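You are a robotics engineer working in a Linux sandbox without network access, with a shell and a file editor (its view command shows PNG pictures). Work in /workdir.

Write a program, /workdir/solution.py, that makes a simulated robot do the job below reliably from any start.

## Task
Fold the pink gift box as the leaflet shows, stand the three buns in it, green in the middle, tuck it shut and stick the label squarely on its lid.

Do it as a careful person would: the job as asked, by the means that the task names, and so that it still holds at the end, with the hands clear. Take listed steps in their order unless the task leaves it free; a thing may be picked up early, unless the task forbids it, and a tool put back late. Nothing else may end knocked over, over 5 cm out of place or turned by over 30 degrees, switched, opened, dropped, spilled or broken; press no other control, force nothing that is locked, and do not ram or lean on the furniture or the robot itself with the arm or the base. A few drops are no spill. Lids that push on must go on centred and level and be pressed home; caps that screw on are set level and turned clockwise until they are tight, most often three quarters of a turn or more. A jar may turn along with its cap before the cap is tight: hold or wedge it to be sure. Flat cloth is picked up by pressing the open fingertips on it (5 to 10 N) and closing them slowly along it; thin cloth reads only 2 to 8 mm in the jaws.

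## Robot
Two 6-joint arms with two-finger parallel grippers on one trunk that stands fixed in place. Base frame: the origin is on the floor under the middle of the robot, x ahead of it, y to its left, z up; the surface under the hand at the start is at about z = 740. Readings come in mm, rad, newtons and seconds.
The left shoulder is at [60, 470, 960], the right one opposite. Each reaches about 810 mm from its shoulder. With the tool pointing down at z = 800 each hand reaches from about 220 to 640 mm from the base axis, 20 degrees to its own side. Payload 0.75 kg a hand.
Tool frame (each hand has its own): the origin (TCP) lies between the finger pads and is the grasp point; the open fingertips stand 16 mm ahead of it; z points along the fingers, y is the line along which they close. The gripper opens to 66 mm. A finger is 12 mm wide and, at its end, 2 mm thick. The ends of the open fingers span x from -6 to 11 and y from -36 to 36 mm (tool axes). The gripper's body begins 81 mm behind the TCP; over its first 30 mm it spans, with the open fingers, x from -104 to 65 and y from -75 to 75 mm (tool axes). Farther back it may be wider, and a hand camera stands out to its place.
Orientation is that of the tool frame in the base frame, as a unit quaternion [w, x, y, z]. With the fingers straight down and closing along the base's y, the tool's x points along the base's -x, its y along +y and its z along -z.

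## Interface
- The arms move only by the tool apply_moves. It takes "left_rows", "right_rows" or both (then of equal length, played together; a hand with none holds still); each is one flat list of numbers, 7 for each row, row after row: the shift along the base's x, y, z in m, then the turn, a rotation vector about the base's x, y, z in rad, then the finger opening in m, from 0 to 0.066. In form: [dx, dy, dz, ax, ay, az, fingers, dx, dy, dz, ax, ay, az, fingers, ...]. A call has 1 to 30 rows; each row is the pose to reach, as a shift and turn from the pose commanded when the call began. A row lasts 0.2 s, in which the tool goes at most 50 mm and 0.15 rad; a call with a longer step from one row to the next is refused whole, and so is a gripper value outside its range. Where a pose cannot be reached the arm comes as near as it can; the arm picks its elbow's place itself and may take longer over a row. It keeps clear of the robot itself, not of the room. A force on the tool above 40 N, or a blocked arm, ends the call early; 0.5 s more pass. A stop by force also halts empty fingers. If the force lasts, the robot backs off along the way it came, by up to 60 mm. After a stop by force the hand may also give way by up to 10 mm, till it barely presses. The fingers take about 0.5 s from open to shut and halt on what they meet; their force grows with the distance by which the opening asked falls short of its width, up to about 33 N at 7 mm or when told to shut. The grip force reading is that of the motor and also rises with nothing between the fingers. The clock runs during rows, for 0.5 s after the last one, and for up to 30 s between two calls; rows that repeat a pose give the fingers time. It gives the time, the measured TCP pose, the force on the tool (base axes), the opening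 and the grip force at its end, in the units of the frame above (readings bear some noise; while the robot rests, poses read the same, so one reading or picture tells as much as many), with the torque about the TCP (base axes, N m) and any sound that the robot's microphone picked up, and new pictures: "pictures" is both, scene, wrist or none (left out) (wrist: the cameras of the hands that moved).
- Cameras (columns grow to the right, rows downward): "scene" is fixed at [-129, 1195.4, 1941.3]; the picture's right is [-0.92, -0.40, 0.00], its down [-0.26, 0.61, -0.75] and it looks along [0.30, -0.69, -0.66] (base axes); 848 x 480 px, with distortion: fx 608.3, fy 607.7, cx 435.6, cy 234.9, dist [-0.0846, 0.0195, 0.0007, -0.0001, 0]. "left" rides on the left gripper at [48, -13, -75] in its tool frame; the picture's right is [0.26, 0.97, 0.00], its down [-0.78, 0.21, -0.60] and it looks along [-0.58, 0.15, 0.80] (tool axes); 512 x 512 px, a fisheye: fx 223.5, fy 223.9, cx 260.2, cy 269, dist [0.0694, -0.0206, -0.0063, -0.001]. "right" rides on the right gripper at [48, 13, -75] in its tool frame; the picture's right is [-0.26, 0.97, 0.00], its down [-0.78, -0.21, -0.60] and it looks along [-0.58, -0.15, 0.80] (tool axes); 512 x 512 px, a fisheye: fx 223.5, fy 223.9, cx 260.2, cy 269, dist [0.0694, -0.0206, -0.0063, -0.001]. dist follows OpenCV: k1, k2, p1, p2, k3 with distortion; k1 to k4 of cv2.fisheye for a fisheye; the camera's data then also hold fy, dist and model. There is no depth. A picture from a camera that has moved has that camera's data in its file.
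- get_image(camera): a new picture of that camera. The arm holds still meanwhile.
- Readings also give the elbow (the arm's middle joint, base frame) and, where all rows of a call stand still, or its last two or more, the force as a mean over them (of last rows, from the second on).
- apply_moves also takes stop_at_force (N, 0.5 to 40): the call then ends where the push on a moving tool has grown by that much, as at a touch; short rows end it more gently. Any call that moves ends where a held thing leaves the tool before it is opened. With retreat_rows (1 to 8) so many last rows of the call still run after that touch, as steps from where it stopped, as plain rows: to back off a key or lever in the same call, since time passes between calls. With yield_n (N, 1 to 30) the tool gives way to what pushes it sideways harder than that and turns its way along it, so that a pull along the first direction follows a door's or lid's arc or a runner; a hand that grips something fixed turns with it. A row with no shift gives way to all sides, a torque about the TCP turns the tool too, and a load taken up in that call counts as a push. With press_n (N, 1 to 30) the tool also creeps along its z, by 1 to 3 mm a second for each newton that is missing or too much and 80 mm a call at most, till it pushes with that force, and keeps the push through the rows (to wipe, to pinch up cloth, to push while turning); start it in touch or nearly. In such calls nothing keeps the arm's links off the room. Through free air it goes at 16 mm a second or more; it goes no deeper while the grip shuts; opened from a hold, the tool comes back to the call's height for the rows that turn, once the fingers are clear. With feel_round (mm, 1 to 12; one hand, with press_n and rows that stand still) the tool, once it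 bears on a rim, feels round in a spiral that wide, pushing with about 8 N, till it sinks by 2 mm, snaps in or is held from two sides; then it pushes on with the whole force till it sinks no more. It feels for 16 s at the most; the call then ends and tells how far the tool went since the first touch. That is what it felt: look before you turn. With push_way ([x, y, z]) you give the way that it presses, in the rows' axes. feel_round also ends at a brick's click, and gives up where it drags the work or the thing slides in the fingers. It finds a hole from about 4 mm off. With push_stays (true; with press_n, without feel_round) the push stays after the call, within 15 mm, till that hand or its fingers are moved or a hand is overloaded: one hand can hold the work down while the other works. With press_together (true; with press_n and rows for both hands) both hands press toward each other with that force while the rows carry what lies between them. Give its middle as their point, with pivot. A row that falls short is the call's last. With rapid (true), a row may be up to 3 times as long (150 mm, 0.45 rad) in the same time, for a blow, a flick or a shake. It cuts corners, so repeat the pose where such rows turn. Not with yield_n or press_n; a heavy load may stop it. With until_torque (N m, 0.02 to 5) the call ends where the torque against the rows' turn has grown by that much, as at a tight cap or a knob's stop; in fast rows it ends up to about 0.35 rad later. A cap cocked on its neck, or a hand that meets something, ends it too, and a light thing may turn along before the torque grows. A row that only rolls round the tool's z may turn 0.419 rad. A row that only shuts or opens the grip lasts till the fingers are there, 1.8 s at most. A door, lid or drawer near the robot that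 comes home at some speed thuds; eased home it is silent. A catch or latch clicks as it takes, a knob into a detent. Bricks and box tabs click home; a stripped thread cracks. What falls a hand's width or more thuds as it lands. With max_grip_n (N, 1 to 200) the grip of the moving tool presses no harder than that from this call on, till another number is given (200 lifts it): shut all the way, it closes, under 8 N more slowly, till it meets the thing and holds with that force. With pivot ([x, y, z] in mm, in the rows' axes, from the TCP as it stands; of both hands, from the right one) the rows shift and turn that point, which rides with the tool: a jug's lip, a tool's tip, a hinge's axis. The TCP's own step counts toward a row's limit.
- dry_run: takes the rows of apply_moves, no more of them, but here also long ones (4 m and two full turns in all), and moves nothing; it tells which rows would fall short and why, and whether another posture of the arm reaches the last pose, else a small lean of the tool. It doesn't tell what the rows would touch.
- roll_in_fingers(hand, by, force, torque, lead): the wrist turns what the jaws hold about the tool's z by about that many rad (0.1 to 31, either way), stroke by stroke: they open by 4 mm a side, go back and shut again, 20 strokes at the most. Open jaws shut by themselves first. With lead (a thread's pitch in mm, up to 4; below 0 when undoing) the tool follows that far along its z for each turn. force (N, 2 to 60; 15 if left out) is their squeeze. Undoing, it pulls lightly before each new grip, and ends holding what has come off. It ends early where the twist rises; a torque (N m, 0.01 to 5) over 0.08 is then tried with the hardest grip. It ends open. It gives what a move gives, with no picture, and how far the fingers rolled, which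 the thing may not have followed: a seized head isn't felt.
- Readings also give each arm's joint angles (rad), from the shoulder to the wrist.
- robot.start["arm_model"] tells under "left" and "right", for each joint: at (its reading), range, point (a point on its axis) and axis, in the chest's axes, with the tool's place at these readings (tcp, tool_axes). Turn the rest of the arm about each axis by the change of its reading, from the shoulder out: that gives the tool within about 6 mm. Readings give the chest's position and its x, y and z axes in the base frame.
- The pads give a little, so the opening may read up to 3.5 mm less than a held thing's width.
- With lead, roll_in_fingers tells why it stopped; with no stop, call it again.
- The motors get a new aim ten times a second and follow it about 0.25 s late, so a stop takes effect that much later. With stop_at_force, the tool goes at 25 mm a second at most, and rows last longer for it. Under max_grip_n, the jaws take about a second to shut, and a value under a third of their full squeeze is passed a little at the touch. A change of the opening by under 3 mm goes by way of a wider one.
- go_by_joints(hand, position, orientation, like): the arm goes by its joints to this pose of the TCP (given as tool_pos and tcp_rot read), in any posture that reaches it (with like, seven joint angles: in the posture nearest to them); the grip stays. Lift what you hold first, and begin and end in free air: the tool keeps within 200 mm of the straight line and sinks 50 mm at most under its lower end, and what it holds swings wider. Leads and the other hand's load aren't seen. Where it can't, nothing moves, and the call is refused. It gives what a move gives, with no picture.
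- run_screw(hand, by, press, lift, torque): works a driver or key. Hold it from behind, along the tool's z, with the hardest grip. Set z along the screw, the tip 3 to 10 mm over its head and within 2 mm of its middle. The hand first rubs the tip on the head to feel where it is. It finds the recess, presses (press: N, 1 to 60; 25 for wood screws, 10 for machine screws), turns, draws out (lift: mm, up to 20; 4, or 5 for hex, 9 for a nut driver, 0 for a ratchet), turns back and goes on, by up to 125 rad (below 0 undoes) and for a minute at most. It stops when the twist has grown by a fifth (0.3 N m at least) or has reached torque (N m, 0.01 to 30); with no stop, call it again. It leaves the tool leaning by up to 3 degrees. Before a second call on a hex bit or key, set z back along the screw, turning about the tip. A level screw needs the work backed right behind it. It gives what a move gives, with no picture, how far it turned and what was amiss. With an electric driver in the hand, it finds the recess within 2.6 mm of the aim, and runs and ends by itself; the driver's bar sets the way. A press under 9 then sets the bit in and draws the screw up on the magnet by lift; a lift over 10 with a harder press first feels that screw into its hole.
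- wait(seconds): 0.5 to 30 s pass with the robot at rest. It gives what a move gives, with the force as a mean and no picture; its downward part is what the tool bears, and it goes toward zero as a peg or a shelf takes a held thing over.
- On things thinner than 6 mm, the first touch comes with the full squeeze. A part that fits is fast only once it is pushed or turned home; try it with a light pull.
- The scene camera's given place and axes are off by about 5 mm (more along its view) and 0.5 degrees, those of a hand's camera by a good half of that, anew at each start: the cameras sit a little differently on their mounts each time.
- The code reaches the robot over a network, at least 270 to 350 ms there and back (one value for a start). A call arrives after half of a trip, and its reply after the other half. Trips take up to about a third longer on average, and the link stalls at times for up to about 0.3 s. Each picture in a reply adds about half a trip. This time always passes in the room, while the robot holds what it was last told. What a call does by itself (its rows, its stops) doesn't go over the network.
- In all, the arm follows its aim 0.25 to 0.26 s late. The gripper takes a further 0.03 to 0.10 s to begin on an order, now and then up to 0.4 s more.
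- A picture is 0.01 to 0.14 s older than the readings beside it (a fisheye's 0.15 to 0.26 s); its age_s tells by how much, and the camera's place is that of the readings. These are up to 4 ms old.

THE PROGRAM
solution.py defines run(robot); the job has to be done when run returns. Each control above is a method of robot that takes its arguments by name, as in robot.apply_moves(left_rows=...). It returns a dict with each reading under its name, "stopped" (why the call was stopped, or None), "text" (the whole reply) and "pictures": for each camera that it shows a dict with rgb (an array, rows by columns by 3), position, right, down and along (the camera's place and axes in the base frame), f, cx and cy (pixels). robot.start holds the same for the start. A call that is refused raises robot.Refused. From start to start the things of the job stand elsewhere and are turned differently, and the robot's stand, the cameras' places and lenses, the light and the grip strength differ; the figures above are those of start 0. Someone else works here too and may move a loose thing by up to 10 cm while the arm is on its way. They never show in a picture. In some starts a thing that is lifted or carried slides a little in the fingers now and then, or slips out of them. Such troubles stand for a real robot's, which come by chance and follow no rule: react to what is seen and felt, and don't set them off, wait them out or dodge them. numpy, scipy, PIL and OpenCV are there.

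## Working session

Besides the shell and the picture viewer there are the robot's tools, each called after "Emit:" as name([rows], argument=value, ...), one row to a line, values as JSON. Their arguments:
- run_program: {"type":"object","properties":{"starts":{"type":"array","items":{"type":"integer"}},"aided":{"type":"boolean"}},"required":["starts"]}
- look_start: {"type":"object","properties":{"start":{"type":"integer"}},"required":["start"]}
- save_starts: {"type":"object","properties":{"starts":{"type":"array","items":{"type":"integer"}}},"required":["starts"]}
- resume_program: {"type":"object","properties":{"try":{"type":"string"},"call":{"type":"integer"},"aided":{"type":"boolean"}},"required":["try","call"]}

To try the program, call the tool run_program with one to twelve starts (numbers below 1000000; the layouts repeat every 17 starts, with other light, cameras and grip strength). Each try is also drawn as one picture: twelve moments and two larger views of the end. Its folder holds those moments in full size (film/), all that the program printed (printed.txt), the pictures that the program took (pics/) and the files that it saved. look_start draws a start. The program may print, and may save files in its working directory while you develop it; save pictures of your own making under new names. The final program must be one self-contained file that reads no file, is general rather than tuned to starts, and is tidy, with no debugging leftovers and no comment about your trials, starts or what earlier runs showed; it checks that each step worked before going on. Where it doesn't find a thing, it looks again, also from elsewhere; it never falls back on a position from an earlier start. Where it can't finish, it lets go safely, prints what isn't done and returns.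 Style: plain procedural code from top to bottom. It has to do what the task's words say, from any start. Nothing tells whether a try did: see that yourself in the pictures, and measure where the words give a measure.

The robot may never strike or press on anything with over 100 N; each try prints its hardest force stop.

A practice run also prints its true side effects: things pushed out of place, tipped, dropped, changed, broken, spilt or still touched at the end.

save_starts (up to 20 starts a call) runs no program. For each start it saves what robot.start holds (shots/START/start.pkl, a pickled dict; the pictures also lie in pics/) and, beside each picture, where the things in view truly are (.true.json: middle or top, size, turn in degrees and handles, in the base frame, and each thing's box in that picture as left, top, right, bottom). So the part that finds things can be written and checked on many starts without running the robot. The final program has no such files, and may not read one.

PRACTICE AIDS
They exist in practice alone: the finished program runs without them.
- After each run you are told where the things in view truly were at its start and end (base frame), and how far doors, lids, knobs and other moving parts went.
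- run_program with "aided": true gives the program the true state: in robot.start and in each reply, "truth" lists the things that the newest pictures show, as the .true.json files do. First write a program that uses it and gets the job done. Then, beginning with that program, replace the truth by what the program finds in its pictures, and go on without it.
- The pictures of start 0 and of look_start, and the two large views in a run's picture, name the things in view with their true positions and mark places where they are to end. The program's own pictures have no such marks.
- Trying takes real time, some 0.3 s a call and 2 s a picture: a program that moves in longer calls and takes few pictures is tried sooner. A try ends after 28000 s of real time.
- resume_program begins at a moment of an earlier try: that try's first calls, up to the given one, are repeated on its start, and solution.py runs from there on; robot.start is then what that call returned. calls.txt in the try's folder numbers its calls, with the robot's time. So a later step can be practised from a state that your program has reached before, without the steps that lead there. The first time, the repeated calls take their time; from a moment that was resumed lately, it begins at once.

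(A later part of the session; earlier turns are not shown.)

Emit:
run_program(starts=[100,101,102,103,104,105,106,107,108,109,110,111])

```text
start 100: the program ran to its end; ended at 1132 s after 443 calls; force stops 0; side effects: none; picture: runs/080_start100/film.png
truly, at the start (base frame, mm): pink gift box middle [316.0, 14.0, 741.0], turned -55.0 degrees; purple cased bun middle [288.0, 375.0, 759.0], turned -80.0 degrees; green cased bun middle [317.0, 277.0, 759.0], turned -20.0 degrees; purple cased bun middle [577.0, 263.0, 759.0], turned 27.0 degrees; order label middle [319.0, -397.0, 815.0], turned -125.0 degrees; pink gift box right outer wall middle [392.0, -94.0, 741.0], turned to -0.0 degrees (shut 90.0, open 0.0); pink gift box right front ear middle [322.0, -131.0, 741.0], turned to -0.0 degrees (shut 90.0, open 0.0); pink gift box right wall top middle [411.0, -120.0, 741.0], turned to -0.0 degrees (shut 90.0, open 0.0); pink gift box front wall middle [250.0, -32.0, 741.0], turned to 0.0 degrees (shut 90.0, open 0.0); pink gift box right back ear middle [451.0, -40.0, 741.0], turned to 0.0 degrees (shut 90.0, open 0.0); pink gift box right inner wall middle [429.0, -146.0, 741.0], turned to -0.0 degrees (shut 90.0, open 0.0); pink gift box back wall middle [381.0, 61.0, 741.0], turned to -0.0 degrees (shut 90.0, open 0.0); pink gift box right lid wing middle [511.0, 14.0, 741.0], turned to 0.0 degrees (shut 90.0, open 0.0); pink gift box lid middle [446.0, 107.0, 741.0], turned to -0.0 degrees (shut 90.0, open 0.0); pink gift box left lid wing middle [380.0, 199.0, 741.0], turned to 0.0 degrees (shut 90.0, open 0.0); pink gift box left front ear middle [180.0, 68.0, 741.0], turned to -0.0 degrees (shut 90.0, open 0.0)
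truly, at the end (base frame, mm): order label middle [365.0, -35.0, 799.0], turned -76.0 degrees; label feeder middle [358.0, -424.0, 777.0], turned -125.0 degrees; pink gift box left wall top middle [325.0, 101.0, 800.0], turned to 90.3 degrees (shut 90.0, open 0.0); pink gift box left outer wall middle [325.0, 104.0, 771.0], turned to 89.5 degrees (shut 90.0, open 0.0); pink gift box left inner wall middle [326.0, 97.0, 771.0], turned to 89.0 degrees (shut 90.0, open 0.0); pink gift box left lid wing middle [328.0, 93.0, 776.0], turned to 89.8 degrees (shut 90.0, open 0.0); pink gift box right wall top middle [376.0, -93.0, 800.0], turned to 85.4 degrees (shut 90.0, open 0.0); pink gift box right front ear middle [345.0, -101.0, 771.0], turned to 89.4 degrees (shut 90.0, open 0.0); pink gift box right outer wall middle [376.0, -96.0, 771.0], turned to 89.5 degrees (shut 90.0, open 0.0); pink gift box right inner wall middle [375.0, -89.0, 772.0], turned to 93.8 degrees (shut 90.0, open 0.0); pink gift box right lid wing middle [374.0, -85.0, 776.0], turned to 89.8 degrees (shut 90.0, open 0.0); pink gift box lid middle [351.0, 4.0, 797.0], turned to 91.4 degrees (shut 90.0, open 0.0); pink gift box back wall middle [400.0, 17.0, 771.0], turned to 91.2 degrees (shut 90.0, open 0.0); pink gift box front wall middle [298.0, -9.0, 770.0], turned to 85.3 degrees (shut 90.0, open 0.0); pink gift box tuck flap middle [303.0, -8.0, 769.0], turned to 88.0 degrees (shut 90.0, open 0.0)
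truly, parts that move: pink gift box right outer wall turns from 90 (shut) to 0 (open) degrees: -0 at the start, -1 to 93.7 on the way, 89.5 at the end; pink gift box right front ear turns from 90 (shut) to 0 (open) degrees: -0 at the start, -27.5 to 142.6 on the way, 89.4 at the end; pink gift box right wall top turns from 90 (shut) to 0 (open) degrees: -0 at the start, -0 to 97.9 on the way, 85.4 at the end; pink gift box front wall turns from 90 (shut) to 0 (open) degrees: 0 at the start, 0 to 147.9 on the way, 85.3 at the end; pink gift box right back ear turns from 90 (shut) to 0 (open) degrees: 0 at the start, -6.2 to 133 on the way, 89.4 at the end; pink gift box right inner wall turns from 90 (shut) to 0 (open) degrees: -0 at the start, -0 to 108.4 on the way, 93.8 at the end; pink gift box back wall turns from 90 (shut) to 0 (open) degrees: -0 at the start, -0 to 144.1 on the way, 91.2 at the end; pink gift box right lid wing turns from 90 (shut) to 0 (open) degrees: 0 at the start, -0.3 to 152.1 on the way, 89.8 at the end
Trouble: a bun is no longer where it was

start 101: the program ran to its end; ended at 1148 s after 450 calls; force stops 0; side effects: none; picture: runs/080_start101/film.png
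truly, at the start (base frame, mm): pink gift box middle [331.0, -31.0, 741.0], turned -71.0 degrees; purple cased bun middle [354.0, 236.0, 759.0], turned -57.0 degrees; green cased bun middle [393.0, 341.0, 759.0], turned -76.0 degrees; purple cased bun middle [631.0, 200.0, 759.0], turned 44.0 degrees; order label middle [357.0, -342.0, 815.0], turned -115.0 degrees; pink gift box right outer wall middle [373.0, -156.0, 741.0], turned to -0.0 degrees (shut 90.0, open 0.0); pink gift box right front ear middle [295.0, -172.0, 741.0], turned to -0.0 degrees (shut 90.0, open 0.0); pink gift box front wall middle [254.0, -56.0, 741.0], turned to 0.0 degrees (shut 90.0, open 0.0); pink gift box right wall top middle [383.0, -187.0, 741.0], turned to -0.0 degrees (shut 90.0, open 0.0); pink gift box right back ear middle [445.0, -122.0, 741.0], turned to 0.0 degrees (shut 90.0, open 0.0); pink gift box back wall middle [407.0, -5.0, 741.0], turned to -0.0 degrees (shut 90.0, open 0.0); pink gift box right inner wall middle [393.0, -217.0, 741.0], turned to -0.0 degrees (shut 90.0, open 0.0); pink gift box right lid wing middle [518.0, -87.0, 741.0], turned to 0.0 degrees (shut 90.0, open 0.0); pink gift box left lid wing middle [446.0, 127.0, 741.0], turned to 0.0 degrees (shut 90.0, open 0.0); pink gift box lid middle [482.0, 20.0, 741.0], turned to -0.0 degrees (shut 90.0, open 0.0); pink gift box left outer wall middle [288.0, 95.0, 741.0], turned to -0.0 degrees (shut 90.0, open 0.0)
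truly, at the end (base frame, mm): order label middle [357.0, -53.0, 799.0], turned -73.0 degrees; label feeder middle [401.0, -362.0, 777.0], turned -115.0 degrees; pink gift box right wall top middle [373.0, -111.0, 800.0], turned to 86.6 degrees (shut 90.0, open 0.0); pink gift box right front ear middle [343.0, -121.0, 771.0], turned to 89.4 degrees (shut 90.0, open 0.0); pink gift box right outer wall middle [373.0, -115.0, 771.0], turned to 89.5 degrees (shut 90.0, open 0.0); pink gift box left wall top middle [313.0, 80.0, 799.0], turned to 92.4 degrees (shut 90.0, open 0.0); pink gift box right inner wall middle [371.0, -108.0, 772.0], turned to 92.7 degrees (shut 90.0, open 0.0); pink gift box right lid wing middle [371.0, -103.0, 776.0], turned to 90.2 degrees (shut 90.0, open 0.0); pink gift box left outer wall middle [312.0, 83.0, 771.0], turned to 89.5 degrees (shut 90.0, open 0.0); pink gift box left inner wall middle [314.0, 76.0, 771.0], turned to 86.9 degrees (shut 90.0, open 0.0); pink gift box left lid wing middle [317.0, 73.0, 776.0], turned to 88.9 degrees (shut 90.0, open 0.0); pink gift box left front ear middle [283.0, 71.0, 771.0], turned to 89.4 degrees (shut 90.0, open 0.0); pink gift box front wall middle [292.0, -32.0, 770.0], turned to 85.7 degrees (shut 90.0, open 0.0); pink gift box tuck flap middle [296.0, -30.0, 769.0], turned to 87.9 degrees (shut 90.0, open 0.0); pink gift box lid middle [343.0, -16.0, 797.0], turned to 91.5 degrees (shut 90.0, open 0.0); pink gift box back wall middle [391.0, -1.0, 771.0], turned to 91.2 degrees (shut 90.0, open 0.0)
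truly, parts that move: pink gift box right outer wall turns from 90 (shut) to 0 (open) degrees: -0 at the start, -0.2 to 93.6 on the way, 89.5 at the end; pink gift box right front ear turns from 90 (shut) to 0 (open) degrees: -0 at the start, -28.4 to 142.8 on the way, 89.4 at the end; pink gift box front wall turns from 90 (shut) to 0 (open) degrees: 0 at the start, 0 to 148.8 on the way, 85.7 at the end; pink gift box right wall top turns from 90 (shut) to 0 (open) degrees: -0 at the start, -0 to 97.5 on the way, 86.6 at the end; pink gift box right back ear turns from 90 (shut) to 0 (open) degrees: 0 at the start, -6.5 to 133.7 on the way, 89.4 at the end; pink gift box back wall turns from 90 (shut) to 0 (open) degrees: -0 at the start, -0.1 to 144.1 on the way, 91.2 at the end; pink gift box right inner wall turns from 90 (shut) to 0 (open) degrees: -0 at the start, -0 to 99.3 on the way, 92.7 at the end; pink gift box right lid wing turns from 90 (shut) to 0 (open) degrees: 0 at the start, -0.4 to 152.6 on the way, 90.2 at the end

start 102: the program ran to its end; ended at 1077 s after 420 calls; force stops 0; side effects: none; picture: runs/080_start102/film.png
truly, at the start (base frame, mm): pink gift box middle [342.0, -40.0, 741.0], turned -113.0 degrees; purple cased bun middle [303.0, 330.0, 759.0], turned -105.0 degrees; green cased bun middle [411.0, 261.0, 759.0], turned -5.0 degrees; purple cased bun middle [585.0, 212.0, 759.0], turned 42.0 degrees; order label middle [467.0, -349.0, 815.0], turned -113.0 degrees; pink gift box left front ear middle [318.0, 104.0, 741.0], turned to -0.0 degrees (shut 90.0, open 0.0); pink gift box left wall top middle [407.0, 112.0, 741.0], turned to -0.0 degrees (shut 90.0, open 0.0); pink gift box left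 inner wall middle [420.0, 140.0, 741.0], turned to -0.0 degrees (shut 90.0, open 0.0); pink gift box left outer wall middle [394.0, 82.0, 741.0], turned to -0.0 degrees (shut 90.0, open 0.0); pink gift box right front ear middle [221.0, -121.0, 741.0], turned to -0.0 degrees (shut 90.0, open 0.0); pink gift box front wall middle [268.0, -8.0, 741.0], turned to 0.0 degrees (shut 90.0, open 0.0); pink gift box right outer wall middle [289.0, -161.0, 741.0], turned to -0.0 degrees (shut 90.0, open 0.0); pink gift box right wall top middle [276.0, -191.0, 741.0], turned to -0.0 degrees (shut 90.0, open 0.0); pink gift box right back ear middle [366.0, -183.0, 741.0], turned to 0.0 degrees (shut 90.0, open 0.0); pink gift box right inner wall middle [264.0, -220.0, 741.0], turned to -0.0 degrees (shut 90.0, open 0.0); pink gift box back wall middle [416.0, -72.0, 741.0], turned to -0.0 degrees (shut 90.0, open 0.0)
truly, at the end (base frame, mm): order label middle [369.0, -41.0, 799.0], turned -77.0 degrees; label feeder middle [511.0, -368.0, 777.0], turned -113.0 degrees; pink gift box right wall top middle [379.0, -102.0, 800.0], turned to 86.9 degrees (shut 90.0, open 0.0); pink gift box left wall top middle [331.0, 93.0, 799.0], turned to 90.6 degrees (shut 90.0, open 0.0); pink gift box right front ear middle [348.0, -109.0, 771.0], turned to 89.4 degrees (shut 90.0, open 0.0); pink gift box right outer wall middle [379.0, -105.0, 771.0], turned to 89.5 degrees (shut 90.0, open 0.0); pink gift box left outer wall middle [331.0, 96.0, 771.0], turned to 89.5 degrees (shut 90.0, open 0.0); pink gift box right inner wall middle [378.0, -98.0, 772.0], turned to 92.4 degrees (shut 90.0, open 0.0); pink gift box right lid wing middle [378.0, -94.0, 776.0], turned to 89.0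 degrees (shut 90.0, open 0.0); pink gift box left inner wall middle [332.0, 89.0, 771.0], turned to 88.6 degrees (shut 90.0, open 0.0); pink gift box left lid wing middle [334.0, 85.0, 776.0], turned to 88.9 degrees (shut 90.0, open 0.0); pink gift box left front ear middle [301.0, 85.0, 771.0], turned to 89.4 degrees (shut 90.0, open 0.0); pink gift box front wall middle [303.0, -17.0, 770.0], turned to 85.3 degrees (shut 90.0, open 0.0); pink gift box tuck flap middle [307.0, -16.0, 769.0], turned to 88.1 degrees (shut 90.0, open 0.0); pink gift box lid middle [355.0, -5.0, 797.0], turned to 91.3 degrees (shut 90.0, open 0.0); pink gift box back wall middle [404.0, 7.0, 771.0], turned to 91.3 degrees (shut 90.0, open 0.0)
truly, parts that move: pink gift box left front ear turns from 90 (shut) to 0 (open) degrees: -0 at the start, -31.2 to 142.5 on the way, 89.4 at the end; pink gift box left wall top turns from 90 (shut) to 0 (open) degrees: -0 at the start, -0.2 to 97.8 on the way, 90.6 at the end; pink gift box left inner wall turns from 90 (shut) to 0 (open) degrees: -0 at the start, -0 to 110 on the way, 88.6 at the end; pink gift box left outer wall turns from 90 (shut) to 0 (open) degrees: -0 at the start, -0.1 to 90.4 on the way, 89.5 at the end; pink gift box right front ear turns from 90 (shut) to 0 (open) degrees: -0 at the start, -31.2 to 140.2 on the way, 89.4 at the end; pink gift box front wall turns from 90 (shut) to 0 (open) degrees: 0 at the start, 0 to 149.4 on the way, 85.3 at the end; pink gift box right outer wall turns from 90 (shut) to 0 (open) degrees: -0 at the start, -0.2 to 93 on the way, 89.5 at the end; pink gift box right wall top turns from 90 (shut) to 0 (open) degrees: -0 at the start, -0.5 to 98.1 on the way, 86.9 at the end

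start 103: the program ran to its end; ended at 1226 s after 485 calls; force stops 1, the hardest at 40 N; side effects: none; picture: runs/080_start103/film.png
truly, at the start (base frame, mm): pink gift box middle [357.0, -48.0, 741.0], turned -89.0 degrees; purple cased bun middle [260.0, 358.0, 759.0], turned -86.0 degrees; green cased bun middle [447.0, 227.0, 759.0], turned -66.0 degrees; purple cased bun middle [426.0, 346.0, 759.0], turned 41.0 degrees; order label middle [495.0, -322.0, 815.0], turned -100.0 degrees; pink gift box front wall middle [277.0, -50.0, 741.0], turned to 0.0 degrees (shut 90.0, open 0.0); pink gift box back wall middle [438.0, -46.0, 741.0], turned to -0.0 degrees (shut 90.0, open 0.0); pink gift box right outer wall middle [360.0, -181.0, 741.0], turned to -0.0 degrees (shut 90.0, open 0.0); pink gift box right front ear middle [281.0, -173.0, 741.0], turned to -0.0 degrees (shut 90.0, open 0.0); pink gift box right back ear middle [439.0, -169.0, 741.0], turned to 0.0 degrees (shut 90.0, open 0.0); pink gift box right wall top middle [361.0, -213.0, 741.0], turned to -0.0 degrees (shut 90.0, open 0.0); pink gift box left outer wall middle [354.0, 84.0, 741.0], turned to -0.0 degrees (shut 90.0, open 0.0); pink gift box left front ear middle [275.0, 72.0, 741.0], turned to -0.0 degrees (shut 90.0, open 0.0); pink gift box left back ear middle [433.0, 76.0, 741.0], turned to 0.0 degrees (shut 90.0, open 0.0); pink gift box lid middle [516.0, -44.0, 741.0], turned to -0.0 degrees (shut 90.0, open 0.0); pink gift box right inner wall middle [362.0, -245.0, 741.0], turned to -0.0 degrees (shut 90.0, open 0.0)
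truly, at the end (base frame, mm): order label middle [360.0, -56.0, 799.0], turned -77.0 degrees; label feeder middle [542.0, -331.0, 777.0], turned -100.0 degrees; pink gift box right wall top middle [371.0, -114.0, 800.0], turned to 90.1 degrees (shut 90.0, open 0.0); pink gift box right front ear middle [342.0, -122.0, 770.0], turned to 89.4 degrees (shut 90.0, open 0.0); pink gift box right outer wall middle [372.0, -117.0, 771.0], turned to 89.5 degrees (shut 90.0, open 0.0); pink gift box left wall top middle [322.0, 80.0, 800.0], turned to 87.6 degrees (shut 90.0, open 0.0); pink gift box right inner wall middle [370.0, -111.0, 771.0], turned to 89.2 degrees (shut 90.0, open 0.0); pink gift box right lid wing middle [370.0, -106.0, 776.0], turned to 89.8 degrees (shut 90.0, open 0.0); pink gift box left outer wall middle [321.0, 83.0, 771.0], turned to 89.5 degrees (shut 90.0, open 0.0); pink gift box left inner wall middle [323.0, 76.0, 772.0], turned to 91.7 degrees (shut 90.0, open 0.0); pink gift box left lid wing middle [325.0, 73.0, 776.0], turned to 89.0 degrees (shut 90.0, open 0.0); pink gift box left front ear middle [292.0, 72.0, 770.0], turned to 89.4 degrees (shut 90.0, open 0.0); pink gift box front wall middle [295.0, -30.0, 770.0], turned to 86.5 degrees (shut 90.0, open 0.0); pink gift box lid middle [347.0, -17.0, 797.0], turned to 91.3 degrees (shut 90.0, open 0.0); pink gift box tuck flap middle [299.0, -29.0, 769.0], turned to 88.1 degrees (shut 90.0, open 0.0); pink gift box back wall middle [396.0, -5.0, 771.0], turned to 91.3 degrees (shut 90.0, open 0.0)
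truly, parts that move: pink gift box front wall turns from 90 (shut) to 0 (open) degrees: 0 at the start, 0 to 149.7 on the way, 86.5 at the end; pink gift box back wall turns from 90 (shut) to 0 (open) degrees: -0 at the start, -0.3 to 143.1 on the way, 91.3 at the end; pink gift box right outer wall turns from 90 (shut) to 0 (open) degrees: -0 at the start, -2.5 to 93 on the way, 89.5 at the end; pink gift box right front ear turns from 90 (shut) to 0 (open) degrees: -0 at the start, -32.4 to 141 on the way, 89.4 at the end; pink gift box right back ear turns from 90 (shut) to 0 (open) degrees: 0 at the start, -1.1 to 133.7 on the way, 89.4 at the end; pink gift box right wall top turns from 90 (shut) to 0 (open) degrees: -0 at the start, -0.3 to 98 on the way, 90.1 at the end; pink gift box left outer wall turns from 90 (shut) to 0 (open) degrees: -0 at the start, -0.1 to 90 on the way, 89.5 at the end; pink gift box left front ear turns from 90 (shut) to 0 (open) degrees: -0 at the start, -32.4 to 143 on the way, 89.4 at the end
Trouble: the arm stopped: stopped in row 13 (left hand): the force on the tool passed its limit at 40 N (the readings are from after the stop); the commanded pose is now the measured one
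Trouble: the front wall is not between the fingers

start 104: the program ran to its end; ended at 1178 s after 452 calls; force stops 0; side effects: none; picture: runs/080_start104/film.png
truly, at the start (base frame, mm): pink gift box middle [359.0, -28.0, 741.0], turned -58.0 degrees; purple cased bun middle [282.0, 341.0, 759.0], turned -115.0 degrees; green cased bun middle [399.0, 339.0, 759.0], turned -72.0 degrees; purple cased bun middle [620.0, 261.0, 759.0], turned -20.0 degrees; order label middle [520.0, -346.0, 815.0], turned -87.0 degrees; pink gift box front wall middle [291.0, -70.0, 741.0], turned to 0.0 degrees (shut 90.0, open 0.0); pink gift box right front ear middle [357.0, -174.0, 741.0], turned to -0.0 degrees (shut 90.0, open 0.0); pink gift box right outer wall middle [429.0, -140.0, 741.0], turned to -0.0 degrees (shut 90.0, open 0.0); pink gift box right wall top middle [446.0, -167.0, 741.0], turned to -0.0 degrees (shut 90.0, open 0.0); pink gift box back wall middle [427.0, 15.0, 741.0], turned to -0.0 degrees (shut 90.0, open 0.0); pink gift box left lid wing middle [434.0, 153.0, 741.0], turned to 0.0 degrees (shut 90.0, open 0.0); pink gift box right back ear middle [491.0, -89.0, 741.0], turned to 0.0 degrees (shut 90.0, open 0.0); pink gift box right inner wall middle [463.0, -194.0, 741.0], turned to -0.0 degrees (shut 90.0, open 0.0); pink gift box left back ear middle [361.0, 118.0, 741.0], turned to 0.0 degrees (shut 90.0, open 0.0); pink gift box left front ear middle [227.0, 34.0, 741.0], turned to -0.0 degrees (shut 90.0, open 0.0); pink gift box left inner wall middle [254.0, 138.0, 741.0], turned to -0.0 degrees (shut 90.0, open 0.0)
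truly, at the end (base frame, mm): order label middle [356.0, -34.0, 799.0], turned -75.0 degrees; pink gift box left wall top middle [311.0, 102.0, 800.0], turned to 85.8 degrees (shut 90.0, open 0.0); pink gift box left outer wall middle [311.0, 105.0, 771.0], turned to 89.5 degrees (shut 90.0, open 0.0); label feeder middle [568.0, -344.0, 777.0], turned -87.0 degrees; pink gift box right wall top middle [365.0, -91.0, 800.0], turned to 86.5 degrees (shut 90.0, open 0.0); pink gift box left inner wall middle [312.0, 98.0, 772.0], turned to 93.5 degrees (shut 90.0, open 0.0); pink gift box left lid wing middle [315.0, 95.0, 776.0], turned to 89.9 degrees (shut 90.0, open 0.0); pink gift box right front ear middle [335.0, -99.0, 771.0], turned to 89.4 degrees (shut 90.0, open 0.0); pink gift box left front ear middle [281.0, 94.0, 771.0], turned to 89.4 degrees (shut 90.0, open 0.0); pink gift box right outer wall middle [366.0, -94.0, 771.0], turned to 89.5 degrees (shut 90.0, open 0.0); pink gift box right inner wall middle [364.0, -87.0, 772.0], turned to 92.8 degrees (shut 90.0, open 0.0); pink gift box right lid wing middle [364.0, -83.0, 776.0], turned to 89.8 degrees (shut 90.0, open 0.0); pink gift box lid middle [339.0, 6.0, 797.0], turned to 91.8 degrees (shut 90.0, open 0.0); pink gift box back wall middle [388.0, 19.0, 771.0], turned to 90.8 degrees (shut 90.0, open 0.0); pink gift box front wall middle [286.0, -9.0, 770.0], turned to 85.2 degrees (shut 90.0, open 0.0); pink gift box tuck flap middle [291.0, -8.0, 769.0], turned to 87.6 degrees (shut 90.0, open 0.0)
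truly, parts that move: pink gift box front wall turns from 90 (shut) to 0 (open) degrees: 0 at the start, 0 to 148.9 on the way, 85.2 at the end; pink gift box right front ear turns from 90 (shut) to 0 (open) degrees: -0 at the start, -29.5 to 141.2 on the way, 89.4 at the end; pink gift box right outer wall turns from 90 (shut) to 0 (open) degrees: -0 at the start, -0.2 to 93.2 on the way, 89.5 at the end; pink gift box right wall top turns from 90 (shut) to 0 (open) degrees: -0 at the start, -0 to 98 on the way, 86.5 at the end; pink gift box back wall turns from 90 (shut) to 0 (open) degrees: -0 at the start, -0.2 to 143.8 on the way, 90.8 at the end; pink gift box left lid wing turns from 90 (shut) to 0 (open) degrees: 0 at the start, -10.7 to 152.3 on the way, 89.9 at the end; pink gift box right back ear turns from 90 (shut) to 0 (open) degrees: 0 at the start, -5.7 to 133.9 on the way, 89.4 at the end; pink gift box right inner wall turns from 90 (shut) to 0 (open) degrees: -0 at the start, -0.1 to 109.6 on the way, 92.8 at the end
Trouble: the arm stopped: stopped in row 2 (left hand): the held thing left the tool; the commanded pose is now the measured one
Trouble: a bun has slipped from the fingers

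start 105: the program ran to its end; ended at 1093 s after 415 calls; force stops 0; side effects: none; picture: runs/080_start105/film.png
truly, at the start (base frame, mm): pink gift box middle [334.0, 21.0, 741.0], turned -113.0 degrees; purple cased bun middle [291.0, 332.0, 759.0], turned -121.0 degrees; green cased bun middle [414.0, 332.0, 759.0], turned -20.0 degrees; purple cased bun middle [573.0, 296.0, 759.0], turned 41.0 degrees; order label middle [417.0, -360.0, 815.0], turned -84.0 degrees; pink gift box left inner wall middle [411.0, 202.0, 741.0], turned to -0.0 degrees (shut 90.0, open 0.0); pink gift box left wall top middle [399.0, 173.0, 741.0], turned to -0.0 degrees (shut 90.0, open 0.0); pink gift box left front ear middle [309.0, 165.0, 741.0], turned to -0.0 degrees (shut 90.0, open 0.0); pink gift box left outer wall middle [386.0, 143.0, 741.0], turned to -0.0 degrees (shut 90.0, open 0.0); pink gift box left back ear middle [455.0, 103.0, 741.0], turned to 0.0 degrees (shut 90.0, open 0.0); pink gift box right outer wall middle [282.0, -101.0, 741.0], turned to -0.0 degrees (shut 90.0, open 0.0); pink gift box right front ear middle [214.0, -61.0, 741.0], turned to -0.0 degrees (shut 90.0, open 0.0); pink gift box right wall top middle [270.0, -131.0, 741.0], turned to -0.0 degrees (shut 90.0, open 0.0); pink gift box right back ear middle [359.0, -123.0, 741.0], turned to 0.0 degrees (shut 90.0, open 0.0); pink gift box front wall middle [260.0, 52.0, 741.0], turned to 0.0 degrees (shut 90.0, open 0.0); pink gift box right inner wall middle [257.0, -160.0, 741.0], turned to -0.0 degrees (shut 90.0, open 0.0)
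truly, at the end (base frame, mm): order label middle [350.0, -46.0, 799.0], turned -74.0 degrees; label feeder middle [465.0, -356.0, 777.0], turned -84.0 degrees; pink gift box right wall top middle [363.0, -105.0, 800.0], turned to 88.7 degrees (shut 90.0, open 0.0); pink gift box right front ear middle [333.0, -114.0, 771.0], turned to 89.4 degrees (shut 90.0, open 0.0); pink gift box left wall top middle [304.0, 87.0, 800.0], turned to 88.3 degrees (shut 90.0, open 0.0); pink gift box right outer wall middle [364.0, -108.0, 771.0], turned to 89.5 degrees (shut 90.0, open 0.0); pink gift box right inner wall middle [362.0, -101.0, 771.0], turned to 90.6 degrees (shut 90.0, open 0.0); pink gift box right lid wing middle [362.0, -96.0, 776.0], turned to 89.5 degrees (shut 90.0, open 0.0); pink gift box left outer wall middle [303.0, 90.0, 771.0], turned to 89.5 degrees (shut 90.0, open 0.0); pink gift box left inner wall middle [305.0, 83.0, 772.0], turned to 91.0 degrees (shut 90.0, open 0.0); pink gift box left lid wing middle [308.0, 80.0, 776.0], turned to 89.0 degrees (shut 90.0, open 0.0); pink gift box left front ear middle [275.0, 78.0, 771.0], turned to 89.4 degrees (shut 90.0, open 0.0); pink gift box front wall middle [282.0, -24.0, 770.0], turned to 85.7 degrees (shut 90.0, open 0.0); pink gift box tuck flap middle [287.0, -23.0, 769.0], turned to 87.6 degrees (shut 90.0, open 0.0); pink gift box lid middle [334.0, -9.0, 797.0], turned to 91.8 degrees (shut 90.0, open 0.0); pink gift box back wall middle [382.0, 6.0, 771.0], turned to 90.9 degrees (shut 90.0, open 0.0)
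truly, parts that move: pink gift box left inner wall turns from 90 (shut) to 0 (open) degrees: -0 at the start, -0.1 to 102.4 on the way, 91 at the end; pink gift box left wall top turns from 90 (shut) to 0 (open) degrees: -0 at the start, -0 to 92.7 on the way, 88.3 at the end; pink gift box left front ear turns from 90 (shut) to 0 (open) degrees: -0 at the start, -27.9 to 143.4 on the way, 89.4 at the end; pink gift box left outer wall turns from 90 (shut) to 0 (open) degrees: -0 at the start, -0.2 to 90.4 on the way, 89.5 at the end; pink gift box left back ear turns from 90 (shut) to 0 (open) degrees: 0 at the start, -16.6 to 140.8 on the way, 89.4 at the end; pink gift box right outer wall turns from 90 (shut) to 0 (open) degrees: -0 at the start, -2.4 to 93.2 on the way, 89.5 at the end; pink gift box right front ear turns from 90 (shut) to 0 (open) degrees: -0 at the start, -27.9 to 142.1 on the way, 89.4 at the end; pink gift box right wall top turns from 90 (shut) to 0 (open) degrees: -0 at the start, -0 to 91.8 on the way, 88.7 at the end

start 106: the program ran to its end; ended at 1726 s after 632 calls; force stops 0; side effects: none; picture: runs/080_start106/film.png
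truly, at the start (base frame, mm): pink gift box middle [341.0, 26.0, 741.0], turned -123.0 degrees; purple cased bun middle [258.0, 278.0, 759.0], turned -66.0 degrees; green cased bun middle [381.0, 345.0, 759.0], turned -43.0 degrees; purple cased bun middle [499.0, 321.0, 759.0], turned 49.0 degrees; order label middle [452.0, -350.0, 815.0], turned -93.0 degrees; pink gift box right back ear middle [339.0, -120.0, 741.0], turned to 0.0 degrees (shut 90.0, open 0.0); pink gift box right outer wall middle [268.0, -85.0, 741.0], turned to -0.0 degrees (shut 90.0, open 0.0); pink gift box back wall middle [408.0, -18.0, 741.0], turned to -0.0 degrees (shut 90.0, open 0.0); pink gift box right lid wing middle [412.0, -156.0, 741.0], turned to 0.0 degrees (shut 90.0, open 0.0); pink gift box right wall top middle [250.0, -112.0, 741.0], turned to -0.0 degrees (shut 90.0, open 0.0); pink gift box right inner wall middle [233.0, -138.0, 741.0], turned to 0.0 degrees (shut 90.0, open 0.0); pink gift box lid middle [474.0, -62.0, 741.0], turned to -0.0 degrees (shut 90.0, open 0.0); pink gift box right front ear middle [207.0, -33.0, 741.0], turned to -0.0 degrees (shut 90.0, open 0.0); pink gift box front wall middle [274.0, 70.0, 741.0], turned to 0.0 degrees (shut 90.0, open 0.0); pink gift box tuck flap middle [537.0, -103.0, 741.0], turned to -0.0 degrees (shut 90.0, open 0.0); pink gift box left back ear middle [474.0, 85.0, 741.0], turned to 0.0 degrees (shut 90.0, open 0.0)
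truly, at the end (base frame, mm): pink gift box middle [334.0, -11.0, 741.0], turned -78.0 degrees; order label middle [346.0, -50.0, 802.0], turned -79.0 degrees; label feeder middle [500.0, -352.0, 777.0], turned -93.0 degrees; pink gift box right wall top middle [354.0, -109.0, 799.0], turned to 90.6 degrees (shut 90.0, open 0.0); pink gift box right front ear middle [323.0, -115.0, 771.0], turned to 89.4 degrees (shut 90.0, open 0.0); pink gift box left wall top middle [313.0, 88.0, 800.0], turned to 88.8 degrees (shut 90.0, open 0.0); pink gift box right outer wall middle [354.0, -112.0, 771.0], turned to 89.5 degrees (shut 90.0, open 0.0); pink gift box right lid wing middle [352.0, -101.0, 779.0], turned to 88.9 degrees (shut 90.0, open 0.0); pink gift box right inner wall middle [353.0, -105.0, 771.0], turned to 88.7 degrees (shut 90.0, open 0.0); pink gift box left outer wall middle [313.0, 91.0, 771.0], turned to 89.5 degrees (shut 90.0, open 0.0); pink gift box left lid wing middle [315.0, 80.0, 779.0], turned to 88.9 degrees (shut 90.0, open 0.0); pink gift box left inner wall middle [314.0, 84.0, 771.0], turned to 90.4 degrees (shut 90.0, open 0.0); pink gift box left front ear middle [283.0, 81.0, 771.0], turned to 89.4 degrees (shut 90.0, open 0.0); pink gift box lid middle [334.0, -11.0, 800.0], turned to 88.2 degrees (shut 90.0, open 0.0); pink gift box tuck flap middle [285.0, -21.0, 775.0], turned to 90.9 degrees (shut 90.0, open 0.0); pink gift box front wall middle [281.0, -22.0, 770.0], turned to 85.4 degrees (shut 90.0, open 0.0)
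truly, parts that move: pink gift box right back ear turns from 90 (shut) to 0 (open) degrees: 0 at the start, -4.5 to 134.2 on the way, 89.4 at the end; pink gift box right outer wall turns from 90 (shut) to 0 (open) degrees: -0 at the start, -0.3 to 93.1 on the way, 89.5 at the end; pink gift box back wall turns from 90 (shut) to 0 (open) degrees: -0 at the start, -0 to 143.5 on the way, 91.3 at the end; pink gift box right lid wing turns from 90 (shut) to 0 (open) degrees: 0 at the start, 0 to 160.2 on the way, 88.9 at the end; pink gift box right wall top turns from 90 (shut) to 0 (open) degrees: -0 at the start, -0.5 to 97.9 on the way, 90.6 at the end; pink gift box right inner wall turns from 90 (shut) to 0 (open) degrees: 0 at the start, 0 to 102.6 on the way, 88.7 at the end; pink gift box lid turns from 90 (shut) to 0 (open) degrees: -0 at the start, -5.2 to 91.3 on the way, 88.2 at the end; pink gift box right front ear turns from 90 (shut) to 0 (open) degrees: -0 at the start, -28.5 to 141.8 on the way, 89.4 at the end
Trouble: the lid stands at -1 degrees
Trouble: the lid stands at -1 degrees
Trouble: the lid stands at 7 degrees
Trouble: the lid stands at 34 degrees
Trouble: the lid stands at 45 degrees
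The label lies 8 mm and 2 degrees off its place.

start 107: the program ran to its end; ended at 1072 s after 417 calls; force stops 0; side effects: none; picture: runs/080_start107/film.png
truly, at the start (base frame, mm): pink gift box middle [374.0, 48.0, 741.0], turned -112.0 degrees; purple cased bun middle [246.0, 246.0, 759.0], turned -75.0 degrees; green cased bun middle [367.0, 338.0, 759.0], turned -13.0 degrees; purple cased bun middle [580.0, 270.0, 759.0], turned 32.0 degrees; order label middle [368.0, -387.0, 815.0], turned -87.0 degrees; pink gift box right outer wall middle [325.0, -76.0, 741.0], turned to -0.0 degrees (shut 90.0, open 0.0); pink gift box right wall top middle [314.0, -106.0, 741.0], turned to -0.0 degrees (shut 90.0, open 0.0); pink gift box right back ear middle [403.0, -95.0, 741.0], turned to 0.0 degrees (shut 90.0, open 0.0); pink gift box right front ear middle [256.0, -37.0, 741.0], turned to -0.0 degrees (shut 90.0, open 0.0); pink gift box right inner wall middle [302.0, -135.0, 741.0], turned to -0.0 degrees (shut 90.0, open 0.0); pink gift box back wall middle [449.0, 18.0, 741.0], turned to -0.0 degrees (shut 90.0, open 0.0); pink gift box front wall middle [299.0, 77.0, 741.0], turned to 0.0 degrees (shut 90.0, open 0.0); pink gift box left front ear middle [345.0, 191.0, 741.0], turned to -0.0 degrees (shut 90.0, open 0.0); pink gift box left inner wall middle [446.0, 230.0, 741.0], turned to -0.0 degrees (shut 90.0, open 0.0); pink gift box right lid wing middle [481.0, -116.0, 741.0], turned to 0.0 degrees (shut 90.0, open 0.0); pink gift box left wall top middle [435.0, 201.0, 741.0], turned to -0.0 degrees (shut 90.0, open 0.0)
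truly, at the end (base frame, mm): order label middle [354.0, -33.0, 799.0], turned -79.0 degrees; label feeder middle [416.0, -384.0, 777.0], turned -87.0 degrees; pink gift box left wall top middle [319.0, 104.0, 799.0], turned to 90.6 degrees (shut 90.0, open 0.0); pink gift box left outer wall middle [318.0, 107.0, 771.0], turned to 89.5 degrees (shut 90.0, open 0.0); pink gift box left inner wall middle [319.0, 100.0, 771.0], turned to 88.7 degrees (shut 90.0, open 0.0); pink gift box left lid wing middle [321.0, 96.0, 776.0], turned to 90.0 degrees (shut 90.0, open 0.0); pink gift box right wall top middle [362.0, -91.0, 800.0], turned to 87.4 degrees (shut 90.0, open 0.0); pink gift box right front ear middle [332.0, -98.0, 770.0], turned to 89.4 degrees (shut 90.0, open 0.0); pink gift box right outer wall middle [363.0, -95.0, 771.0], turned to 89.5 degrees (shut 90.0, open 0.0); pink gift box right inner wall middle [361.0, -88.0, 772.0], turned to 91.9 degrees (shut 90.0, open 0.0); pink gift box right lid wing middle [362.0, -83.0, 776.0], turned to 90.0 degrees (shut 90.0, open 0.0); pink gift box lid middle [341.0, 6.0, 797.0], turned to 91.5 degrees (shut 90.0, open 0.0); pink gift box back wall middle [390.0, 17.0, 771.0], turned to 91.2 degrees (shut 90.0, open 0.0); pink gift box front wall middle [289.0, -5.0, 770.0], turned to 86.6 degrees (shut 90.0, open 0.0); pink gift box tuck flap middle [293.0, -4.0, 769.0], turned to 88.0 degrees (shut 90.0, open 0.0)
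truly, parts that move: pink gift box right outer wall turns from 90 (shut) to 0 (open) degrees: -0 at the start, -0.2 to 92.8 on the way, 89.5 at the end; pink gift box right wall top turns from 90 (shut) to 0 (open) degrees: -0 at the start, -0 to 98.1 on the way, 87.4 at the end; pink gift box right back ear turns from 90 (shut) to 0 (open) degrees: 0 at the start, -3.1 to 133.9 on the way, 89.4 at the end; pink gift box right front ear turns from 90 (shut) to 0 (open) degrees: -0 at the start, -33.3 to 141.1 on the way, 89.4 at the end; pink gift box right inner wall turns from 90 (shut) to 0 (open) degrees: -0 at the start, -0.1 to 108.2 on the way, 91.9 at the end; pink gift box back wall turns from 90 (shut) to 0 (open) degrees: -0 at the start, -0.2 to 143.3 on the way, 91.2 at the end; pink gift box front wall turns from 90 (shut) to 0 (open) degrees: 0 at the start, 0 to 150 on the way, 86.6 at the end; pink gift box left front ear turns from 90 (shut) to 0 (open) degrees: -0 at the start, -33.3 to 145 on the way, 89.4 at the end

start 108: the program ran to its end; ended at 1090 s after 437 calls; force stops 0; side effects: none; picture: runs/080_start108/film.png
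truly, at the start (base frame, mm): pink gift box middle [339.0, 16.0, 741.0], turned -80.0 degrees; purple cased bun middle [305.0, 371.0, 759.0], turned -108.0 degrees; green cased bun middle [403.0, 310.0, 759.0], turned -19.0 degrees; purple cased bun middle [523.0, 255.0, 759.0], turned 15.0 degrees; order label middle [431.0, -343.0, 815.0], turned -87.0 degrees; pink gift box right outer wall middle [362.0, -114.0, 741.0], turned to -0.0 degrees (shut 90.0, open 0.0); pink gift box right front ear middle [282.0, -118.0, 741.0], turned to -0.0 degrees (shut 90.0, open 0.0); pink gift box front wall middle [260.0, 3.0, 741.0], turned to 0.0 degrees (shut 90.0, open 0.0); pink gift box right back ear middle [438.0, -91.0, 741.0], turned to 0.0 degrees (shut 90.0, open 0.0); pink gift box right wall top middle [367.0, -146.0, 741.0], turned to -0.0 degrees (shut 90.0, open 0.0); pink gift box back wall middle [419.0, 30.0, 741.0], turned to -0.0 degrees (shut 90.0, open 0.0); pink gift box right inner wall middle [373.0, -177.0, 741.0], turned to -0.0 degrees (shut 90.0, open 0.0); pink gift box right lid wing middle [516.0, -68.0, 741.0], turned to 0.0 degrees (shut 90.0, open 0.0); pink gift box lid middle [496.0, 43.0, 741.0], turned to -0.0 degrees (shut 90.0, open 0.0); pink gift box left outer wall middle [317.0, 147.0, 741.0], turned to -0.0 degrees (shut 90.0, open 0.0); pink gift box left front ear middle [240.0, 123.0, 741.0], turned to -0.0 degrees (shut 90.0, open 0.0)
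truly, at the end (base frame, mm): order label middle [346.0, -32.0, 799.0], turned -76.0 degrees; label feeder middle [479.0, -341.0, 777.0], turned -87.0 degrees; pink gift box left wall top middle [307.0, 105.0, 799.0], turned to 92.7 degrees (shut 90.0, open 0.0); pink gift box left outer wall middle [306.0, 108.0, 771.0], turned to 89.5 degrees (shut 90.0, open 0.0); pink gift box left lid wing middle [310.0, 98.0, 776.0], turned to 88.9 degrees (shut 90.0, open 0.0); pink gift box left inner wall middle [308.0, 101.0, 771.0], turned to 86.5 degrees (shut 90.0, open 0.0); pink gift box right wall top middle [356.0, -89.0, 800.0], turned to 88.6 degrees (shut 90.0, open 0.0); pink gift box left front ear middle [276.0, 97.0, 771.0], turned to 89.4 degrees (shut 90.0, open 0.0); pink gift box right front ear middle [326.0, -97.0, 771.0], turned to 89.4 degrees (shut 90.0, open 0.0); pink gift box right outer wall middle [357.0, -92.0, 771.0], turned to 89.5 degrees (shut 90.0, open 0.0); pink gift box right inner wall middle [355.0, -86.0, 771.0], turned to 90.7 degrees (shut 90.0, open 0.0); pink gift box right lid wing middle [356.0, -81.0, 776.0], turned to 89.0 degrees (shut 90.0, open 0.0); pink gift box lid middle [332.0, 8.0, 797.0], turned to 91.7 degrees (shut 90.0, open 0.0); pink gift box back wall middle [381.0, 20.0, 771.0], turned to 91.0 degrees (shut 90.0, open 0.0); pink gift box front wall middle [279.0, -6.0, 770.0], turned to 85.3 degrees (shut 90.0, open 0.0); pink gift box tuck flap middle [284.0, -4.0, 769.0], turned to 87.7 degrees (shut 90.0, open 0.0)
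truly, parts that move: pink gift box right outer wall turns from 90 (shut) to 0 (open) degrees: -0 at the start, -1.8 to 93.3 on the way, 89.5 at the end; pink gift box right front ear turns from 90 (shut) to 0 (open) degrees: -0 at the start, -27 to 141.9 on the way, 89.4 at the end; pink gift box front wall turns from 90 (shut) to 0 (open) degrees: 0 at the start, 0 to 148.2 on the way, 85.3 at the end; pink gift box right back ear turns from 90 (shut) to 0 (open) degrees: 0 at the start, -5.1 to 134.1 on the way, 89.4 at the end; pink gift box right wall top turns from 90 (shut) to 0 (open) degrees: -0 at the start, -0 to 90.4 on the way, 88.6 at the end; pink gift box back wall turns from 90 (shut) to 0 (open) degrees: -0 at the start, -0.2 to 143.7 on the way, 91 at the end; pink gift box right inner wall turns from 90 (shut) to 0 (open) degrees: -0 at the start, -0 to 106.8 on the way, 90.7 at the end; pink gift box right lid wing turns from 90 (shut) to 0 (open) degrees: 0 at the start, -0.1 to 150.7 on the way, 89 at the end
Trouble: a bun is no longer where it was

start 109: the program ran to its end; ended at 1169 s after 461 calls; force stops 0; side effects: none; picture: runs/080_start109/film.png
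truly, at the start (base frame, mm): pink gift box middle [336.0, -39.0, 741.0], turned -68.0 degrees; purple cased bun middle [241.0, 274.0, 759.0], turned -85.0 degrees; green cased bun middle [509.0, 221.0, 759.0], turned -39.0 degrees; purple cased bun middle [488.0, 335.0, 759.0], turned 23.0 degrees; order label middle [320.0, -385.0, 815.0], turned -100.0 degrees; pink gift box left inner wall middle [262.0, 143.0, 741.0], turned to -0.0 degrees (shut 90.0, open 0.0); pink gift box left back ear middle [363.0, 105.0, 741.0], turned to 0.0 degrees (shut 90.0, open 0.0); pink gift box left lid wing middle [441.0, 126.0, 741.0], turned to 0.0 degrees (shut 90.0, open 0.0); pink gift box left wall top middle [274.0, 114.0, 741.0], turned to -0.0 degrees (shut 90.0, open 0.0); pink gift box front wall middle [262.0, -69.0, 741.0], turned to 0.0 degrees (shut 90.0, open 0.0); pink gift box left outer wall middle [286.0, 84.0, 741.0], turned to -0.0 degrees (shut 90.0, open 0.0); pink gift box right front ear middle [309.0, -182.0, 741.0], turned to -0.0 degrees (shut 90.0, open 0.0); pink gift box right outer wall middle [386.0, -161.0, 741.0], turned to -0.0 degrees (shut 90.0, open 0.0); pink gift box left front ear middle [217.0, 45.0, 741.0], turned to -0.0 degrees (shut 90.0, open 0.0); pink gift box back wall middle [411.0, -8.0, 741.0], turned to -0.0 degrees (shut 90.0, open 0.0); pink gift box right wall top middle [399.0, -191.0, 741.0], turned to -0.0 degrees (shut 90.0, open 0.0)
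truly, at the end (base frame, mm): order label middle [363.0, -64.0, 799.0], turned -74.0 degrees; label feeder middle [367.0, -393.0, 777.0], turned -100.0 degrees; pink gift box right wall top middle [376.0, -121.0, 800.0], turned to 84.9 degrees (shut 90.0, open 0.0); pink gift box right front ear middle [345.0, -130.0, 771.0], turned to 89.4 degrees (shut 90.0, open 0.0); pink gift box right outer wall middle [376.0, -124.0, 771.0], turned to 89.5 degrees (shut 90.0, open 0.0); pink gift box right inner wall middle [374.0, -117.0, 772.0], turned to 94.3 degrees (shut 90.0, open 0.0); pink gift box right lid wing middle [374.0, -113.0, 776.0], turned to 89.0 degrees (shut 90.0, open 0.0); pink gift box left wall top middle [318.0, 71.0, 799.0], turned to 90.9 degrees (shut 90.0, open 0.0); pink gift box left outer wall middle [317.0, 74.0, 771.0], turned to 89.5 degrees (shut 90.0, open 0.0); pink gift box left inner wall middle [319.0, 68.0, 771.0], turned to 88.4 degrees (shut 90.0, open 0.0); pink gift box left lid wing middle [321.0, 64.0, 776.0], turned to 88.9 degrees (shut 90.0, open 0.0); pink gift box left front ear middle [287.0, 62.0, 771.0], turned to 89.4 degrees (shut 90.0, open 0.0); pink gift box front wall middle [294.0, -40.0, 770.0], turned to 83.9 degrees (shut 90.0, open 0.0); pink gift box tuck flap middle [300.0, -39.0, 769.0], turned to 87.9 degrees (shut 90.0, open 0.0); pink gift box lid middle [347.0, -25.0, 797.0], turned to 91.5 degrees (shut 90.0, open 0.0); pink gift box back wall middle [396.0, -10.0, 771.0], turned to 91.2 degrees (shut 90.0, open 0.0)
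truly, parts that move: pink gift box left inner wall turns from 90 (shut) to 0 (open) degrees: -0 at the start, -0 to 107.8 on the way, 88.4 at the end; pink gift box left back ear turns from 90 (shut) to 0 (open) degrees: 0 at the start, -17.8 to 141.7 on the way, 89.4 at the end; pink gift box left lid wing turns from 90 (shut) to 0 (open) degrees: 0 at the start, -10.7 to 151.7 on the way, 88.9 at the end; pink gift box left wall top turns from 90 (shut) to 0 (open) degrees: -0 at the start, -0 to 98 on the way, 90.9 at the end; pink gift box front wall turns from 90 (shut) to 0 (open) degrees: 0 at the start, 0 to 149.4 on the way, 83.9 at the end; pink gift box left outer wall turns from 90 (shut) to 0 (open) degrees: -0 at the start, -0.1 to 90.4 on the way, 89.5 at the end; pink gift box right front ear turns from 90 (shut) to 0 (open) degrees: -0 at the start, -31.5 to 140.3 on the way, 89.4 at the end; pink gift box right outer wall turns from 90 (shut) to 0 (open) degrees: -0 at the start, -0.2 to 93.2 on the way, 89.5 at the end
Trouble: a bun is no longer where it was

start 110: the program ran to its end; ended at 1163 s after 459 calls; force stops 0; side effects: none; picture: runs/080_start110/film.png
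truly, at the start (base frame, mm): pink gift box middle [335.0, -20.0, 741.0], turned -58.0 degrees; purple cased bun middle [325.0, 218.0, 759.0], turned -51.0 degrees; green cased bun middle [398.0, 338.0, 759.0], turned -29.0 degrees; purple cased bun middle [555.0, 278.0, 759.0], turned 3.0 degrees; order label middle [415.0, -384.0, 815.0], turned -81.0 degrees; pink gift box front wall middle [267.0, -62.0, 741.0], turned to 0.0 degrees (shut 90.0, open 0.0); pink gift box right outer wall middle [405.0, -133.0, 741.0], turned to -0.0 degrees (shut 90.0, open 0.0); pink gift box right front ear middle [332.0, -166.0, 741.0], turned to -0.0 degrees (shut 90.0, open 0.0); pink gift box back wall middle [404.0, 22.0, 741.0], turned to -0.0 degrees (shut 90.0, open 0.0); pink gift box right wall top middle [422.0, -160.0, 741.0], turned to -0.0 degrees (shut 90.0, open 0.0); pink gift box right back ear middle [467.0, -83.0, 741.0], turned to 0.0 degrees (shut 90.0, open 0.0); pink gift box left lid wing middle [412.0, 160.0, 741.0], turned to 0.0 degrees (shut 90.0, open 0.0); pink gift box right inner wall middle [438.0, -187.0, 741.0], turned to -0.0 degrees (shut 90.0, open 0.0); pink gift box left back ear middle [339.0, 126.0, 741.0], turned to 0.0 degrees (shut 90.0, open 0.0); pink gift box lid middle [471.0, 64.0, 741.0], turned to -0.0 degrees (shut 90.0, open 0.0); pink gift box left outer wall middle [266.0, 93.0, 741.0], turned to -0.0 degrees (shut 90.0, open 0.0)
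truly, at the end (base frame, mm): order label middle [367.0, -52.0, 799.0], turned -74.0 degrees; label feeder middle [463.0, -377.0, 777.0], turned -81.0 degrees; pink gift box right wall top middle [380.0, -111.0, 800.0], turned to 85.0 degrees (shut 90.0, open 0.0); pink gift box right front ear middle [350.0, -120.0, 771.0], turned to 89.4 degrees (shut 90.0, open 0.0); pink gift box right outer wall middle [381.0, -114.0, 771.0], turned to 89.5 degrees (shut 90.0, open 0.0); pink gift box right inner wall middle [379.0, -108.0, 772.0], turned to 94.2 degrees (shut 90.0, open 0.0); pink gift box right lid wing middle [378.0, -103.0, 776.0], turned to 90.1 degrees (shut 90.0, open 0.0); pink gift box left wall top middle [322.0, 81.0, 799.0], turned to 92.4 degrees (shut 90.0, open 0.0); pink gift box left outer wall middle [321.0, 84.0, 771.0], turned to 89.5 degrees (shut 90.0, open 0.0); pink gift box left inner wall middle [323.0, 77.0, 771.0], turned to 86.9 degrees (shut 90.0, open 0.0); pink gift box left lid wing middle [325.0, 73.0, 776.0], turned to 88.9 degrees (shut 90.0, open 0.0); pink gift box left front ear middle [292.0, 72.0, 771.0], turned to 89.4 degrees (shut 90.0, open 0.0); pink gift box front wall middle [299.0, -31.0, 770.0], turned to 85.5 degrees (shut 90.0, open 0.0); pink gift box tuck flap middle [304.0, -29.0, 769.0], turned to 87.9 degrees (shut 90.0, open 0.0); pink gift box lid middle [351.0, -15.0, 797.0], turned to 91.6 degrees (shut 90.0, open 0.0); pink gift box back wall middle [400.0, -1.0, 771.0], turned to 91.1 degrees (shut 90.0, open 0.0)
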